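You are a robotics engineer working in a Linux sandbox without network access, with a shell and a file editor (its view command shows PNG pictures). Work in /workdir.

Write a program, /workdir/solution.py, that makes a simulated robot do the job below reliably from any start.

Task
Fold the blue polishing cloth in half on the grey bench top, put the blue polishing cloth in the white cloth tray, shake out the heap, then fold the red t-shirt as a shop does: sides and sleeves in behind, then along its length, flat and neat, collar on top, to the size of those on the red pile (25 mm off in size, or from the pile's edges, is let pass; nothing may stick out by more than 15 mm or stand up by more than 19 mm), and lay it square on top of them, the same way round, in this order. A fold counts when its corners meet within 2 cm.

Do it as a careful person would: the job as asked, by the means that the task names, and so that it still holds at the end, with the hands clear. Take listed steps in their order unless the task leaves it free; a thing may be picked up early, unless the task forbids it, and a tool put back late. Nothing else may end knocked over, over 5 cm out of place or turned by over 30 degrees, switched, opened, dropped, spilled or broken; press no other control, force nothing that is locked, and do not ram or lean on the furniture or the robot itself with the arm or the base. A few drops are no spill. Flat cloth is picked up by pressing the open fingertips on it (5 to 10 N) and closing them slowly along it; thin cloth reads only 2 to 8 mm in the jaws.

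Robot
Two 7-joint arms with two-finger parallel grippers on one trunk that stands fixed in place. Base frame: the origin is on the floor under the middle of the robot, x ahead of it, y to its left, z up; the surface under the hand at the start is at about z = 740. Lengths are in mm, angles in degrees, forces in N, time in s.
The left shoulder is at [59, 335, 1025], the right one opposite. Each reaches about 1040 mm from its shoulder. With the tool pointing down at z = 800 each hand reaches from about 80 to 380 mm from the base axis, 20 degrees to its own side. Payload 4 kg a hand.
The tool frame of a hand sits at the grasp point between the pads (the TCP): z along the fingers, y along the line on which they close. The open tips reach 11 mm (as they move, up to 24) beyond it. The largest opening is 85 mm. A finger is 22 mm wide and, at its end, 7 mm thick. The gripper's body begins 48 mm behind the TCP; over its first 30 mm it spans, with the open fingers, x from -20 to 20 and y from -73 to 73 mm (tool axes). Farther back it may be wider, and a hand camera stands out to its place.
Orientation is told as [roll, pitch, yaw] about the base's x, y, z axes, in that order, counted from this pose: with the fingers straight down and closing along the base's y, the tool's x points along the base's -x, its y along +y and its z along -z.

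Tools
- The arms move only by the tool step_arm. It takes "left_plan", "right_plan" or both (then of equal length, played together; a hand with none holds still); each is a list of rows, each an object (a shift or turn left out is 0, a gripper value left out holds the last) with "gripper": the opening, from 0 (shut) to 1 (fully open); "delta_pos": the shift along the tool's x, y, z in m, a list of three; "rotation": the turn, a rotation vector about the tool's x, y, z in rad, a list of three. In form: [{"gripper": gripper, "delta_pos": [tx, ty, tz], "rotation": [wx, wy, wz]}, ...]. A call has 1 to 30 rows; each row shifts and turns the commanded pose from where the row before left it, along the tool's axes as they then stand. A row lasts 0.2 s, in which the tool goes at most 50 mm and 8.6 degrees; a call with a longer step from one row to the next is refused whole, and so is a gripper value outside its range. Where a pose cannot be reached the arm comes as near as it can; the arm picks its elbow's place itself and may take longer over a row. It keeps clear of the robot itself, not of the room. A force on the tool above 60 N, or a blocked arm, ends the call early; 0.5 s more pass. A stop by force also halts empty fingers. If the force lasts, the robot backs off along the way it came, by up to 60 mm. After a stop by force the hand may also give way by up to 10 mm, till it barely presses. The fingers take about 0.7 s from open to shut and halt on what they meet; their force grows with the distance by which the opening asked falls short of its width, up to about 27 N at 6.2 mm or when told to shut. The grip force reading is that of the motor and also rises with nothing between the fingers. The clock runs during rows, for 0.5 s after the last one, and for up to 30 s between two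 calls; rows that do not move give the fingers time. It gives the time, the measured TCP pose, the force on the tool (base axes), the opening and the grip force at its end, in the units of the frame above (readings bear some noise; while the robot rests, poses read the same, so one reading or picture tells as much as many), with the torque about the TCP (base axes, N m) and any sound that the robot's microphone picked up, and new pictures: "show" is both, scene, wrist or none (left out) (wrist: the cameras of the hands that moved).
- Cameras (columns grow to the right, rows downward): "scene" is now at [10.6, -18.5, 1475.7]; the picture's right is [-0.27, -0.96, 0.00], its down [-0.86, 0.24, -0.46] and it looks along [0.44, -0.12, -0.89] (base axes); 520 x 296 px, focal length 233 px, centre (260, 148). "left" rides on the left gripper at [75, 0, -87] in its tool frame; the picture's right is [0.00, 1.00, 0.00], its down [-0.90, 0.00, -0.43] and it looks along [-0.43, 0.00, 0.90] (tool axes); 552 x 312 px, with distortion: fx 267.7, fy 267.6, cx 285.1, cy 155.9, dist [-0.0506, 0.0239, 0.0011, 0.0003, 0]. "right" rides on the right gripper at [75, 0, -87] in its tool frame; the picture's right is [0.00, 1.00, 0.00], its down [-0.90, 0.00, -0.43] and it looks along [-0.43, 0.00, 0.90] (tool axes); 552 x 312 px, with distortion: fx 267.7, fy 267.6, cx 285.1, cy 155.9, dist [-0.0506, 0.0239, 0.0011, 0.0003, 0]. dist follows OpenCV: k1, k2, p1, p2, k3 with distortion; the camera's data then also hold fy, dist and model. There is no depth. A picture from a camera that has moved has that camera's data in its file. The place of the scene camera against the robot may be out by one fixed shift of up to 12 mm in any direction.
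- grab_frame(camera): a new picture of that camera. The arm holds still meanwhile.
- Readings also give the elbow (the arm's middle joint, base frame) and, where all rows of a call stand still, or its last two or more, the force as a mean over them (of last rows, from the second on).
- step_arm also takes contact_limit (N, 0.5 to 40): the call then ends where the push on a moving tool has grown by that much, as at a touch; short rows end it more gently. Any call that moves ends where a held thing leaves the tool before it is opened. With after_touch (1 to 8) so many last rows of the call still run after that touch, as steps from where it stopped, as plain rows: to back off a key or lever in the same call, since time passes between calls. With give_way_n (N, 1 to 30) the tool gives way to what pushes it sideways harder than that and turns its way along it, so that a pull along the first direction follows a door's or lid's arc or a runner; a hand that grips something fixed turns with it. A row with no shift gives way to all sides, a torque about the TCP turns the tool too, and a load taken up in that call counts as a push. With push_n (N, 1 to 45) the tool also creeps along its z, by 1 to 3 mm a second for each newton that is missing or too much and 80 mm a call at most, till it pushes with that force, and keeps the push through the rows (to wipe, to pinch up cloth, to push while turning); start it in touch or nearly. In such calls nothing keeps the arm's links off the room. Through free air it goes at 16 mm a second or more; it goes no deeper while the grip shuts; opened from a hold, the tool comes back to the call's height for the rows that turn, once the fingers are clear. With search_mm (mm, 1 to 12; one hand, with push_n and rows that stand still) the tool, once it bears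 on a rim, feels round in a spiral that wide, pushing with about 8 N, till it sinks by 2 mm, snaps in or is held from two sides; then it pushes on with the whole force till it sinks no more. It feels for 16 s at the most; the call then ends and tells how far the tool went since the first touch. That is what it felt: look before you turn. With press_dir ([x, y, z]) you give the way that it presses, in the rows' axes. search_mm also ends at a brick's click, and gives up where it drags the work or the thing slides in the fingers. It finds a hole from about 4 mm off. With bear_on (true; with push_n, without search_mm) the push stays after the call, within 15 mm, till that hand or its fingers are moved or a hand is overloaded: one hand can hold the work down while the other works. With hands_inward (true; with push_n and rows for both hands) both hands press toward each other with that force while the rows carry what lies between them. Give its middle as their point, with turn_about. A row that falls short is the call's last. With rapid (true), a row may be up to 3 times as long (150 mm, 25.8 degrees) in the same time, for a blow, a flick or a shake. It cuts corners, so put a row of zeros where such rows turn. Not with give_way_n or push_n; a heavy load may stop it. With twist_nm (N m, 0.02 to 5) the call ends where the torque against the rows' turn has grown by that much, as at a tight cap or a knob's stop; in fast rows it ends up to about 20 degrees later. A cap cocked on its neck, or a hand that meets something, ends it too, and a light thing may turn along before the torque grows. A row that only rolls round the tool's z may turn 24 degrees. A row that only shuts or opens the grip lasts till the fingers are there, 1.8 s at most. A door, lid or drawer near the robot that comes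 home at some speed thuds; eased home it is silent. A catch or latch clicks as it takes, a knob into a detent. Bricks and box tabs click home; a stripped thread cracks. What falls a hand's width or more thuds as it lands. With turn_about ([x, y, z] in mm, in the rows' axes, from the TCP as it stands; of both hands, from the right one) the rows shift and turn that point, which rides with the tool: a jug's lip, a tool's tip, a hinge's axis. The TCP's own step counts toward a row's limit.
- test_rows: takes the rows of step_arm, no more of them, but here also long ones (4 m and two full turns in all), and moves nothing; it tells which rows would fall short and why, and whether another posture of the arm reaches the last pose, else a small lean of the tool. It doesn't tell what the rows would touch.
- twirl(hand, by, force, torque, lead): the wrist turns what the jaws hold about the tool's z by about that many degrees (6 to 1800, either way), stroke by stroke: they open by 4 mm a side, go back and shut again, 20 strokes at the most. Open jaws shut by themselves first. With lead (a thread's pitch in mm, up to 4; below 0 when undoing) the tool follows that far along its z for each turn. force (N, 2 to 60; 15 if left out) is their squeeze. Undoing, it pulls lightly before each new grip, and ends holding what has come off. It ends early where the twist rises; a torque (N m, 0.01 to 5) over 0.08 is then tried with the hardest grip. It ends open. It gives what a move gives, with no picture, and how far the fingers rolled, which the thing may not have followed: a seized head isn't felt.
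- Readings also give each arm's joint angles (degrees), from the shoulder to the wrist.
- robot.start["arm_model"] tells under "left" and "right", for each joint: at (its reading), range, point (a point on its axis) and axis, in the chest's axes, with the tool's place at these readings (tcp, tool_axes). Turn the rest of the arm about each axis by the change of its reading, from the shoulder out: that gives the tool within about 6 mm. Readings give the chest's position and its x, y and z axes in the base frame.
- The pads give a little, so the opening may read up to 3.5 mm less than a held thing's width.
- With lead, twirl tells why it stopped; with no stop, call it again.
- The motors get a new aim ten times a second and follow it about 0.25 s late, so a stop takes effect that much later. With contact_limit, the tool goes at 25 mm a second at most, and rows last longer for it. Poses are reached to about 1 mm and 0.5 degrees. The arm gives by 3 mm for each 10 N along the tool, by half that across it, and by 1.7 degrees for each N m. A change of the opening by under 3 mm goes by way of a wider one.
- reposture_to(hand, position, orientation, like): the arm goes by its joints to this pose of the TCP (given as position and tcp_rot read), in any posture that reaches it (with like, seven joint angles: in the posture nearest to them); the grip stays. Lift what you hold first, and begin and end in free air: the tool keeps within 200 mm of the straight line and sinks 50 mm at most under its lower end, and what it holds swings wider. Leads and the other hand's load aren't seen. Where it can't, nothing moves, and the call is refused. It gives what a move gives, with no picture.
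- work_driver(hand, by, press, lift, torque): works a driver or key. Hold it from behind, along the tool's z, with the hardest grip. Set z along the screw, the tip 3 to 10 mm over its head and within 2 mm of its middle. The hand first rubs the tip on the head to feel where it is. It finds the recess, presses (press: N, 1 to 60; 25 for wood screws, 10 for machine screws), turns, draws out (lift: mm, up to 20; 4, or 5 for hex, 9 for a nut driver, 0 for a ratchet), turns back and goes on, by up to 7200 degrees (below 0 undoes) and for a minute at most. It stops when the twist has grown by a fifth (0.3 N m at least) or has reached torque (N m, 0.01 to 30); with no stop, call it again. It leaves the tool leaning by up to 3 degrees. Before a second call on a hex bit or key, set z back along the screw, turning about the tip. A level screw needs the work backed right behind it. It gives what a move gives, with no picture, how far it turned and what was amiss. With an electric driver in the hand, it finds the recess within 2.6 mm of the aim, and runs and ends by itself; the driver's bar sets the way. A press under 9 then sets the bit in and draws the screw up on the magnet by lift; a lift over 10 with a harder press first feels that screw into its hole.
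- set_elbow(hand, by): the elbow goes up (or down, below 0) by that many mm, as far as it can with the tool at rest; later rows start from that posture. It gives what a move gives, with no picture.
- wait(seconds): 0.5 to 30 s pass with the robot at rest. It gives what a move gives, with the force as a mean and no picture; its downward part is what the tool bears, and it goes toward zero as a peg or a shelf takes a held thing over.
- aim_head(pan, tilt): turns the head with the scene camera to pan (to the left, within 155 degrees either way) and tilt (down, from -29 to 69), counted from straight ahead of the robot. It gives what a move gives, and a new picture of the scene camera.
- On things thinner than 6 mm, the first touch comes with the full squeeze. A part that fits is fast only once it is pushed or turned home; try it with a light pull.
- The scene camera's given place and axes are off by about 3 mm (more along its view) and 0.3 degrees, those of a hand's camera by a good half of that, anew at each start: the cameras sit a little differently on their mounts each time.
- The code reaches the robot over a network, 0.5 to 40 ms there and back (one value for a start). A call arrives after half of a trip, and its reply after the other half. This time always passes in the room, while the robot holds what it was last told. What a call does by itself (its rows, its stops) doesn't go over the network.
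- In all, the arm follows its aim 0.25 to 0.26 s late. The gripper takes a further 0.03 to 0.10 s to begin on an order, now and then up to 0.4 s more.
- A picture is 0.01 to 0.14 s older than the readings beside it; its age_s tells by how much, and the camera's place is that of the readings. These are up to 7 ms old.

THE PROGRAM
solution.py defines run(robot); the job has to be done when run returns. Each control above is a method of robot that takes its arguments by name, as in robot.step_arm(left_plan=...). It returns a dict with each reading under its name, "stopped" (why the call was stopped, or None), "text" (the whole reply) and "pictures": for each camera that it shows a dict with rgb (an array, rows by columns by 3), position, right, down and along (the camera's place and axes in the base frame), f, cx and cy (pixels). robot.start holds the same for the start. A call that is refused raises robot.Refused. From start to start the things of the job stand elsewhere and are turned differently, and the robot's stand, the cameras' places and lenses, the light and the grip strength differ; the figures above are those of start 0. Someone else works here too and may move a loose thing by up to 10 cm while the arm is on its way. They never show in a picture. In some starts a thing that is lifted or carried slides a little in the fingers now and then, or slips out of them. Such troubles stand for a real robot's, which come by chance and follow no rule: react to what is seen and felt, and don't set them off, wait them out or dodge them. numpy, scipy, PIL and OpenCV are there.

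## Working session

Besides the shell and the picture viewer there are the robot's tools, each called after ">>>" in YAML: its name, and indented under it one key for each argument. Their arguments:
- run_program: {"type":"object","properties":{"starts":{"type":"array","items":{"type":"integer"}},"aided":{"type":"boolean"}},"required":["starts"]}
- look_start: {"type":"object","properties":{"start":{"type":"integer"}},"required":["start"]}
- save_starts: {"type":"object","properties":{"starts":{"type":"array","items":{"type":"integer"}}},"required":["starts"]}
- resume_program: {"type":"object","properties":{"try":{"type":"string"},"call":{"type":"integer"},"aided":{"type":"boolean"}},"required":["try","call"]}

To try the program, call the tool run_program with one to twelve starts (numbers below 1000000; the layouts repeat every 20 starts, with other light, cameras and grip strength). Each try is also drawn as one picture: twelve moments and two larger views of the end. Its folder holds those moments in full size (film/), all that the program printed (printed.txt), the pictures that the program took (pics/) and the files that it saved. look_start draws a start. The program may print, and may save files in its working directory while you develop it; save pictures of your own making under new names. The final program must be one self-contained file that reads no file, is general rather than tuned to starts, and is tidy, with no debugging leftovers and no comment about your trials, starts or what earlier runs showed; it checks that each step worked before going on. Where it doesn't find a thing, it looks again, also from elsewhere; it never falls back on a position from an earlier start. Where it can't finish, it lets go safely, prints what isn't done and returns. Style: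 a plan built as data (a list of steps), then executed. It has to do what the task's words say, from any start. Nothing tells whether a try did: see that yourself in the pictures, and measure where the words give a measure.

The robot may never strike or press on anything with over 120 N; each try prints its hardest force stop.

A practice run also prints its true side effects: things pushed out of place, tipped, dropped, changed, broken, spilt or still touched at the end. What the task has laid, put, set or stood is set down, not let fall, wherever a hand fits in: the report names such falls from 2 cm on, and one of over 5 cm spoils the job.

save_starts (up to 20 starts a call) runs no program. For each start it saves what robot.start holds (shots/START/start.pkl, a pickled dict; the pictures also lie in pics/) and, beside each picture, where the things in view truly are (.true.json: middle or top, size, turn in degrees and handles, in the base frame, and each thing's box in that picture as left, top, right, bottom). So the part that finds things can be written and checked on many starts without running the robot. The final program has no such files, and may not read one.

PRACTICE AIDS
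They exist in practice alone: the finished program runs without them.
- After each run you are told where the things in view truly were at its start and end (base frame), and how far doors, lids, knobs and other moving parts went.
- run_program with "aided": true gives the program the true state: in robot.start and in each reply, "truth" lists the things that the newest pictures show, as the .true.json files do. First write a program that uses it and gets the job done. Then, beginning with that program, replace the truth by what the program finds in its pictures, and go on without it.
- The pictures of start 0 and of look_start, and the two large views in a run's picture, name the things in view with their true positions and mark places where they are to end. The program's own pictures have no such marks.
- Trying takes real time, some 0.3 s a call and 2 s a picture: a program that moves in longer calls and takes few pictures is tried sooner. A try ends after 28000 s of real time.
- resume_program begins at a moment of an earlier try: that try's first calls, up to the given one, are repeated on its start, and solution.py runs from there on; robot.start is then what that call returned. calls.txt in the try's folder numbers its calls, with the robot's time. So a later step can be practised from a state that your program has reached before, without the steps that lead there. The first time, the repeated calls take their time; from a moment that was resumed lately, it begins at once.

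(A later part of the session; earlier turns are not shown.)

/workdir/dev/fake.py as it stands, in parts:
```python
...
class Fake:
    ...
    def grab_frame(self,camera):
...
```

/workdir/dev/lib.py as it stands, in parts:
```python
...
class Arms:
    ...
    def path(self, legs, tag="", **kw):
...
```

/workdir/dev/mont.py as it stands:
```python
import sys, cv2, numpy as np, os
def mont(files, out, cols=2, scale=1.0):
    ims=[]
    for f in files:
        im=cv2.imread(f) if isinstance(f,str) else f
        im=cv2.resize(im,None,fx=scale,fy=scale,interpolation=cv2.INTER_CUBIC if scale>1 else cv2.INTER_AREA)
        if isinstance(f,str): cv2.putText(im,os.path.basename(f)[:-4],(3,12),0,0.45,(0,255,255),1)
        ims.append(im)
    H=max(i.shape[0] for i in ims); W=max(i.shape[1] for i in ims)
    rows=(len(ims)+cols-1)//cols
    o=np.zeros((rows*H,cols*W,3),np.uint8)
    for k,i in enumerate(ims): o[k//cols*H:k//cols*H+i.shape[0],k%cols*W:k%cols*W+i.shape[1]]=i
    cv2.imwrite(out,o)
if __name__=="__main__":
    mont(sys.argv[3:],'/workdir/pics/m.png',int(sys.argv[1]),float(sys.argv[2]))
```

View /workdir/pics/m.png

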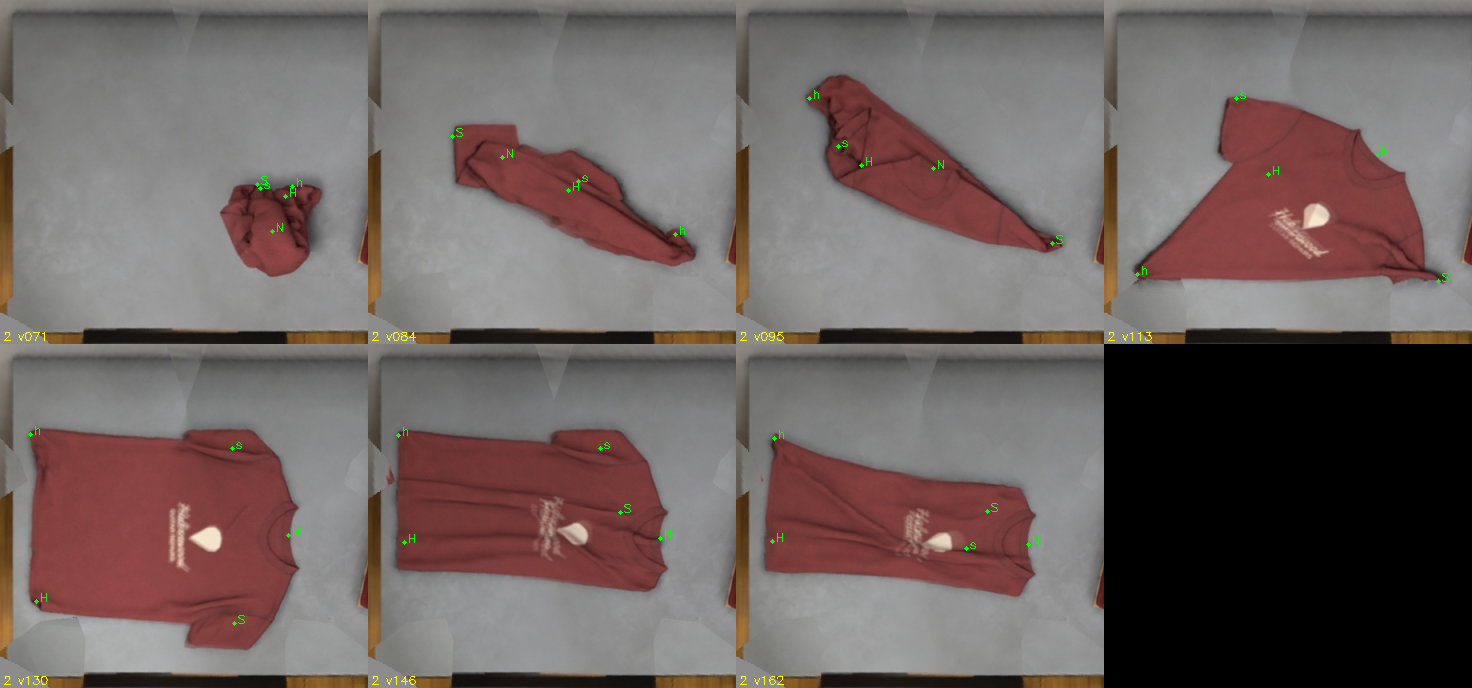

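```bash
cd /workdir; python - <<'E'
import cv2,sys,numpy as np
sys.path.insert(0,'dev')
from mont import mont
ims=[]
for f in ['runs/009_start2/v164_pile.jpg','runs/009_start2/v182_pile.jpg']:
    im=cv2.imread(f)[130:380,430:660]; ims.append(cv2.resize(im,None,fx=2.6,fy=2.6,interpolation=cv2.INTER_CUBIC))
mont(ims,'pics/m.png',2)
E
sed -n '/STEP fold_sides/,$p' runs/009_start2/log.txt | cut -c1-230; ls runs/009_start2/pics | tail -30; cat runs/009_start2/printed.txt | tail
```

```text
STEP fold_sides 130
RESULT hem [-661. -162.] [-666.  269.]
RESULT hem grip ('across', 64)
[131 1828s t=305.6] pinch/begin 7 | l [448,447,889] F[0.4,0.5,0.1] o85.5 j[-43,29,-36,107,21,51,90] | r [400,-158,891] F[0.1,0.2,-0.5] o85.2 j[25,21,-2,112,0,46,59]
[132 1837s t=307.3] fold_side/pinch 6 | l [448,446,760] F[-2.5,-1.1,10.4] o64.7 j[-34,42,-25,114,33,31,80] | r [402,-159,764] F[-0.1,0.6,3.7] o43.8 j[26,37,0,119,0,24,59]
[133 1844s t=308.1] fold_side/pinch 1 | l [448,446,760] F[-0.4,0.3,4.2] o64.4 j[-34,42,-25,114,33,31,80] | r [402,-158,764] F[-2.0,-1.5,10.1] o44.8 j[26,37,0,119,0,24,59]
[134 1852s t=308.8] fold_side/pinch 1 | l [448,446,760] F[-1.5,0.6,7.6] o64.4 j[-34,42,-25,114,33,31,80] | r [402,-158,764] F[-0.7,0.5,5.9] o44.8 j[26,37,0,119,0,24,59]
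[135 1942s t=316.3] fold_side/pinch 7 | l [449,447,766] F[0.3,0.5,9.4] o5.2 j[-35,42,-26,114,33,31,81] | r [402,-158,767] F[-0.3,-0.1,5.7] o5.7 j[26,37,0,119,0,24,59]
   T shirt [[799,464,746],[415,447,748],[332,-51,741],[765,-43,741]] neck [527,-190,742] top 770.0 open 0.9
RESULT held 5.2 5.7
[136 1985s t=320.3] fold_side/carry 16 | l [706,432,996] F[-0.6,-0.6,-0.9] o4.5 j[-20,50,-32,44,23,85,93] | r [651,-182,997] F[0.2,0.0,-0.8] o3.4 j[14,45,0,49,0,87,72]
   T shirt [[798,463,746],[694,429,931],[627,-94,773],[765,-43,741]] neck [642,-201,845] top 999.0 open 0.3
[139 2043s t=325.6] fold_side/carry 23 | l [469,448,766] F[0.8,0.6,2.5] o4.5 j[-28,40,-1,137,34,-28,88] | r [412,-162,769] F[0.0,0.8,0.8] o3.4 j[64,41,33,140,8,-16,36]
   T shirt [[798,461,746],[531,448,741],[604,-92,741],[765,-43,741]] neck [541,-194,752] top 769.0 open 0.7
[140 2059s t=329.0] fold_side/release 14 | l [452,462,931] F[0.1,-0.6,0.3] o24.2 j[-88,29,-76,128,49,21,73] | r [395,-172,935] F[-0.2,0.4,0.3] o24.1 j[99,10,68,133,18,23,37]
[141 2063s t=333.8] begin/reposture reposture_to | l [492,465,1172] F[0.1,-0.7,-1.3] o24.2 j[-51,25,-18,64,-29,100,100]
[142 2065s t=335.9] overview/begin 8 | r [490,-316,1173] F[-0.2,0.4,0.1] o84.5 j[104,-39,82,83,9,79,55]
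[143 2066s t=337.2] overview/begin 1 | l [492,466,1173] F[0.0,-0.4,0.3] o85.0 j[-51,25,-18,64,-29,100,100] | r [490,-316,1173] F[-0.5,-0.3,0.0] o84.5 j[104,-39,82,83,9,79,55]
   see v146_shirt [614,135,744] -3.8 344 661
RESULT hem grip ('edge', 45, 30, 3)
[147 2074s t=342.8] begin/reposture reposture_to | r [682,-160,891] F[0.1,0.1,-0.2] o84.5 j[15,54,0,50,0,76,69]
[148 2076s t=345.5] pinch/begin 10 | l [743,461,897] F[0.1,0.8,1.0] o85.0 j[-17,59,-18,40,14,78,147]
[149 2077s t=346.3] pinch/begin 1 | l [743,461,897] F[0.3,0.1,-0.1] o85.0 j[-17,59,-18,40,14,78,147] | r [682,-161,891] F[-0.6,0.2,-0.1] o84.5 j[15,54,0,50,0,77,69]
[150 2083s t=348.0] fold_side/pinch 6 | l [744,460,762] F[-0.3,-0.1,-0.2] o53.5 j[-17,68,-16,44,15,66,146] | r [682,-160,764] F[-0.5,-0.1,3.2] o44.1 j[15,62,0,57,0,61,69]
[151 2090s t=348.7] fold_side/pinch 1 | l [745,459,762] F[-1.5,-1.0,4.7] o54.1 j[-17,68,-16,44,15,66,145] | r [682,-160,764] F[-2.0,-0.7,4.7] o44.4 j[15,62,0,57,0,62,69]
[152 2097s t=349.5] fold_side/pinch 1 | l [746,459,762] F[-2.2,-0.5,7.1] o54.5 j[-17,69,-16,44,15,66,145] | r [683,-160,764] F[-2.9,-0.9,6.7] o44.4 j[15,62,0,57,0,62,69]
[153 2118s t=351.4] fold_side/pinch 7 | l [763,440,766] F[0.3,1.8,6.0] o3.2 j[-14,71,-17,38,15,69,145] | r [683,-159,766] F[-1.4,0.2,8.5] o5.6 j[15,61,-1,57,0,61,69]
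RESULT held 3.2 5.6
[154 2157s t=354.9] fold_side/carry 15 | l [526,468,997] F[-0.4,-0.9,-0.4] o3.2 j[-31,28,-21,81,9,72,150] | r [431,-140,999] F[0.2,0.9,0.2] o4.8 j[24,18,-4,94,1,68,56]
   T shirt [[564,485,956],[532,447,742],[604,-93,741],[464,-44,791]] neck [432,-185,846] top 991.0 open 0.2
[157 2213s t=360.0] fold_side/carry 22 | l [754,441,768] F[-0.6,1.5,2.7] o3.2 j[-15,69,-17,42,15,67,144] | r [664,-160,769] F[-0.5,-0.7,0.9] o5.4 j[12,69,-4,41,-1,81,70]
   T shirt [[777,454,741],[532,447,742],[608,-92,741],[514,-41,750]] neck [528,-196,742] top 775.0 open 0.5
[158 2236s t=362.6] fold_side/release 10 | l [771,454,933] F[0.0,0.0,-0.4] o23.9 j[-16,57,-18,39,14,74,146] | r [678,-173,929] F[0.3,0.3,-0.8] o24.4 j[12,55,-2,40,-2,89,71]
   T shirt [[791,443,742],[532,447,742],[608,-91,741],[514,-39,749]] neck [526,-194,743] top 774.0 open 0.5
[159 2238s t=365.4] overview/begin 11 | l [491,466,1171] F[-0.2,0.6,-0.2] o84.8 j[-52,25,-20,65,-29,99,100] | r [492,-314,1174] F[-0.1,0.1,-0.5] o85.3 j[-29,12,-8,81,-35,89,93]
   see v162_shirt [573,134,744] -7.7 268 660
STEP stack 162
[163 2242s t=368.1] close_up/begin 9 | l [491,466,1170] F[-0.3,0.3,-0.3] o84.8 j[-52,25,-20,65,-28,100,100] | r [481,-534,1221] F[0.1,-0.8,0.4] o85.3 j[-27,13,6,61,-9,93,31]
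   see v164_pile [515,-534,784] -11.7 339 273
RESULT strip 660.4 268.0 262.5 2.9
[165 2248s t=374.2] pinch/begin 19 | l [710,134,894] F[-1.0,0.2,0.0] o84.8 j[6,59,-16,41,1,79,82] | r [424,140,906] F[0.1,0.1,0.3] o85.3 j[58,29,7,107,-9,10,-138]
[166 2249s t=375.7] pinch/begin 1 | l [710,134,894] F[0.3,-0.3,-0.2] o84.8 j[6,59,-16,41,1,79,82] | r [422,138,901] F[-0.7,0.1,-0.7] o85.3 j[58,30,7,108,-9,9,-138]
[167 2255s t=377.4] stack/pinch 6 | l [704,123,766] F[0.3,-0.3,0.1] o56.8 j[8,71,-15,38,2,75,84] | r [440,160,773] F[0.5,-0.6,0.1] o56.3 j[54,47,1,107,-11,-8,-134]
[168 2262s t=378.2] stack/pinch 1 | l [704,123,764] F[0.1,-0.6,2.2] o56.8 j[8,71,-15,38,2,75,84] | r [440,160,772] F[-1.4,-1.4,5.8] o56.9 j[53,47,0,107,-11,-8,-134]
[169 2269s t=378.9] stack/pinch 1 | l [704,123,764] F[-0.9,0.7,4.8] o56.8 j[8,71,-15,38,2,75,84] | r [440,160,772] F[-2.7,-1.8,6.1] o56.9 j[53,47,0,106,-11,-8,-134]
[170 2298s t=381.3] stack/pinch 9 | l [680,126,769] F[3.2,-0.6,9.7] o6.7 j[7,66,-16,49,2,68,83] | r [463,156,767] F[-4.9,-1.4,10.2] o2.3 j[49,49,-2,104,-10,-7,-133]
RESULT held 6.7 2.3
[171 2343s t=385.4] stack/carry 17 | l [645,45,1147] F[-0.4,-0.1,-1.4] o3.3 j[-2,45,-30,39,-20,87,67] | r [436,9,1145] F[0.2,0.3,0.0] o2.3 j[17,6,-18,92,-17,53,-107]
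   T shirt [[693,93,805],[396,30,829],[468,16,826],[612,33,889]] neck [580,-31,792] top 1143.0 open 0.2
[174 2402s t=391.0] stack/carry 25 | l [663,-443,1180] F[0.5,-0.8,0.8] o3.3 j[40,63,-34,38,0,-4,10] | r [616,-674,1178] F[-0.6,0.8,-0.1] o2.3 j[-65,52,-25,40,-49,92,101]
   T shirt [[687,-442,836],[641,-686,866],[664,-640,894],[665,-521,943]] neck [714,-563,853] top 1191.0 open 0.1
   T shirt [[687,-440,836],[642,-684,866],[663,-637,895],[665,-520,943]] neck [714,-562,853] top 1191.0 open 0.1
[176 2466s t=397.0] stack/carry 26 | l [378,-386,824] F[1.5,0.2,1.8] o2.8 j[62,56,-8,86,-19,-14,-27] | r [342,-620,817] F[1.1,0.7,0.4] o2.3 j[-60,62,-1,68,-17,97,78]
   T shirt [[652,-396,759],[623,-659,800],[620,-615,808],[582,-489,809]] neck [691,-550,789] top 850.0 open 0.3
[178 2488s t=399.8] stack/release 11 | l [386,-346,989] F[-0.6,0.5,0.1] o29.7 j[64,37,0,88,-22,5,-28] | r [331,-657,989] F[-0.6,0.6,0.1] o29.3 j[-63,42,1,67,-19,104,75]
[179 2494s t=406.9] begin/reposture reposture_to | l [492,465,1172] F[-0.5,-0.8,-0.6] o29.7 j[-50,24,-16,64,-30,100,101]
[180 2496s t=408.8] close_up/begin 7 | r [476,-537,1217] F[0.7,0.2,-1.1] o85.2 j[-32,12,-1,63,-8,92,30]
[181 2497s t=410.1] close_up/begin 1 | l [492,464,1172] F[-0.6,-0.7,0.0] o85.1 j[-50,24,-16,65,-30,100,101] | r [476,-537,1217] F[-0.1,0.5,0.2] o85.2 j[-33,12,-1,63,-8,92,31]
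   see v182_pile [520,-532,784] -8.2 351 329
[183 2502s t=412.8] stack/begin 10 | r [429,-686,1052] F[-0.9,0.7,0.1] o85.2 j[-67,42,-8,57,-29,101,119]
173_left.json
173_left.png
174_right.json
174_right.png
176_scene.json
176_scene.png
185_scene.json
185_scene.png
186_left.json
186_left.png
190_left.json
190_left.png
191_right.json
191_right.png
192_scene.json
192_scene.png
194_right.json
194_right.png
203_scene.json
203_scene.png
204_right.json
204_right.png
206_scene.json
206_scene.png
208_scene.json
208_scene.png
213_right.json
213_right.png
215_right.json
215_right.png
```

View /workdir/pics/m.png

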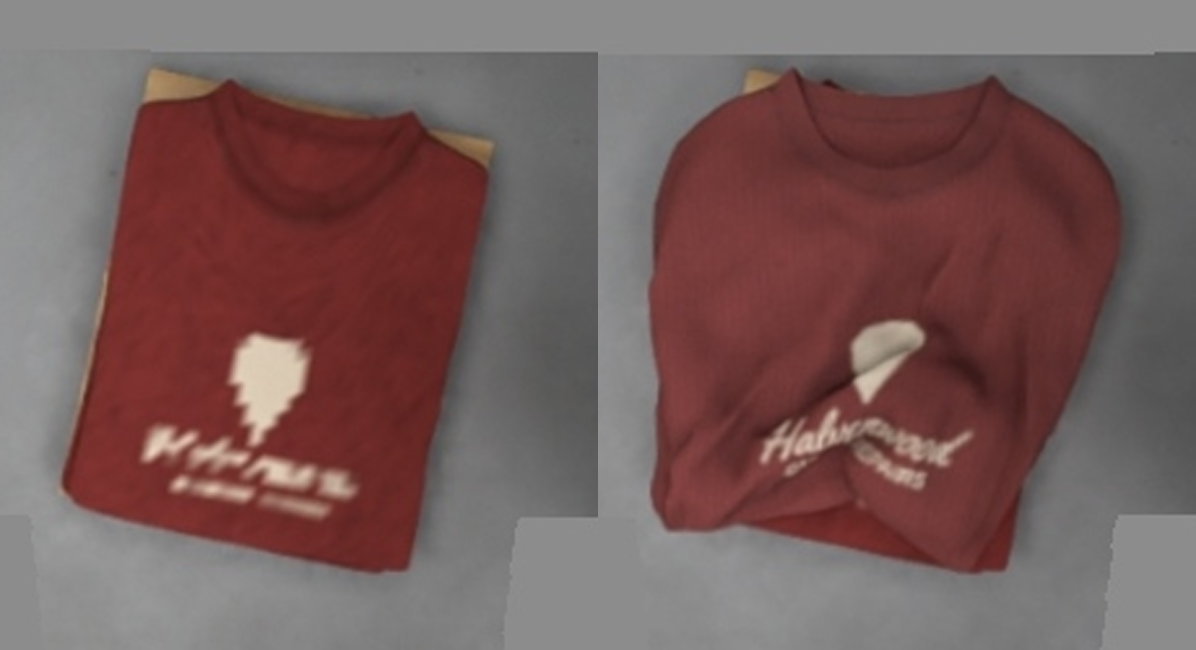

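```bash
cd /workdir; cat > solution.py <<'E'
import time, os
def run(robot):
    print("begin", time.time() % 10000, os.getcwd())
    for _ in range(4):
        robot.grab_frame(camera="scene")
    print("end", time.time() % 10000, list(robot.start))
E
```

```text
(no output)
```

>>> resume_program:
  try: "009_start2"
  call: 2
  aided: true

```text
start 2: the program ran to its end; ended at 14 s after 4 calls; force stops 0; side effects: none; picture: runs/010_start2/film.png
truly, at the start (base frame, mm): blue polishing cloth middle [722.0, 288.0, 741.0], its own corners [[594.0, 419.0, 742.0], [589.0, 169.0, 741.0], [842.0, 162.0, 741.0], [846.0, 412.0, 741.0]], 100% lying open; grey bench top top [598.0, -165.0, 740.0], turned -90.0 degrees; white cloth tray top [421.0, 247.0, 744.0], turned -107.0 degrees; red t-shirt middle [477.0, -154.0, 794.0], its own corners (two of the hem, then the upper outer ends) [[560.0, -193.0, 742.0], [535.0, -175.0, 742.0], [566.0, -105.0, 766.0], [555.0, -113.0, 741.0]], the middle of its top edge [448.0, -144.0, 827.0], 10% lying open; white cloth tray middle [421.0, 247.0, 752.0], turned -107.0 degrees
truly, at the end (base frame, mm): blue polishing cloth middle [722.0, 288.0, 741.0], its own corners [[594.0, 419.0, 742.0], [589.0, 169.0, 741.0], [842.0, 162.0, 741.0], [846.0, 412.0, 741.0]], 100% lying open; grey bench top top [598.0, -165.0, 740.0], turned -90.0 degrees; white cloth tray top [421.0, 247.0, 744.0], turned -107.0 degrees; red t-shirt middle [477.0, -154.0, 794.0], its own corners (two of the hem, then the upper outer ends) [[560.0, -193.0, 742.0], [535.0, -175.0, 742.0], [566.0, -105.0, 766.0], [555.0, -113.0, 741.0]], the middle of its top edge [448.0, -144.0, 827.0], 10% lying open
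begin 6327.082442998886 /workdir/runs/010_start2
end 6328.239388465881 ['stopped', 'text', 't', 'left_position', 'left_tcp_rot', 'left_wrist_force', 'left_moment', 'left_opening', 'left_finger_force', 'left_joint angles', 'left_elbow', 'right_position', 'right_tcp_rot', 'right_wrist_force', 'right_moment', 'right_opening', 'right_finger_force', 'right_joint angles', 'right_elbow', 'chest position', 'chest axes', 'head pan, tilt', 'truth', 'pictures', 'arm_model']
```

>>> resume_program:
  try: "009_start7"
  call: 2
  aided: true

```text
start 7: the program ran to its end; ended at 5 s after 4 calls; force stops 0; side effects: none; picture: runs/011_start7/film.png
truly, at the start (base frame, mm): blue polishing cloth middle [722.0, 288.0, 741.0], its own corners [[594.0, 419.0, 742.0], [589.0, 169.0, 741.0], [842.0, 162.0, 741.0], [846.0, 412.0, 741.0]], 100% lying open; grey bench top top [598.0, -165.0, 740.0], turned -90.0 degrees; white cloth tray top [414.0, 218.0, 744.0], turned -70.0 degrees; red t-shirt middle [478.0, -178.0, 784.0], its own corners (two of the hem, then the upper outer ends) [[572.0, -170.0, 743.0], [468.0, -196.0, 742.0], [559.0, -53.0, 752.0], [547.0, -237.0, 741.0]], the middle of its top edge [369.0, -146.0, 744.0], 12% lying open; white cloth tray middle [414.0, 218.0, 752.0], turned -70.0 degrees
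truly, at the end (base frame, mm): blue polishing cloth middle [722.0, 288.0, 741.0], its own corners [[594.0, 419.0, 742.0], [589.0, 169.0, 741.0], [842.0, 162.0, 741.0], [846.0, 412.0, 741.0]], 100% lying open; grey bench top top [598.0, -165.0, 740.0], turned -90.0 degrees; white cloth tray top [414.0, 218.0, 744.0], turned -70.0 degrees; red t-shirt middle [478.0, -178.0, 784.0], its own corners (two of the hem, then the upper outer ends) [[572.0, -170.0, 743.0], [468.0, -196.0, 742.0], [559.0, -53.0, 752.0], [547.0, -237.0, 741.0]], the middle of its top edge [369.0, -146.0, 744.0], 12% lying open
begin 6363.274861812592 /workdir/runs/011_start7
end 6364.540641307831 ['stopped', 'text', 't', 'left_position', 'left_tcp_rot', 'left_wrist_force', 'left_moment', 'left_opening', 'left_finger_force', 'left_joint angles', 'left_elbow', 'right_position', 'right_tcp_rot', 'right_wrist_force', 'right_moment', 'right_opening', 'right_finger_force', 'right_joint angles', 'right_elbow', "left joints allow a turn about the tool's z of", "right joints allow a turn about the tool's z of", 'chest position', 'chest axes', 'head pan, tilt', 'truth', 'pictures', 'arm_model']
```

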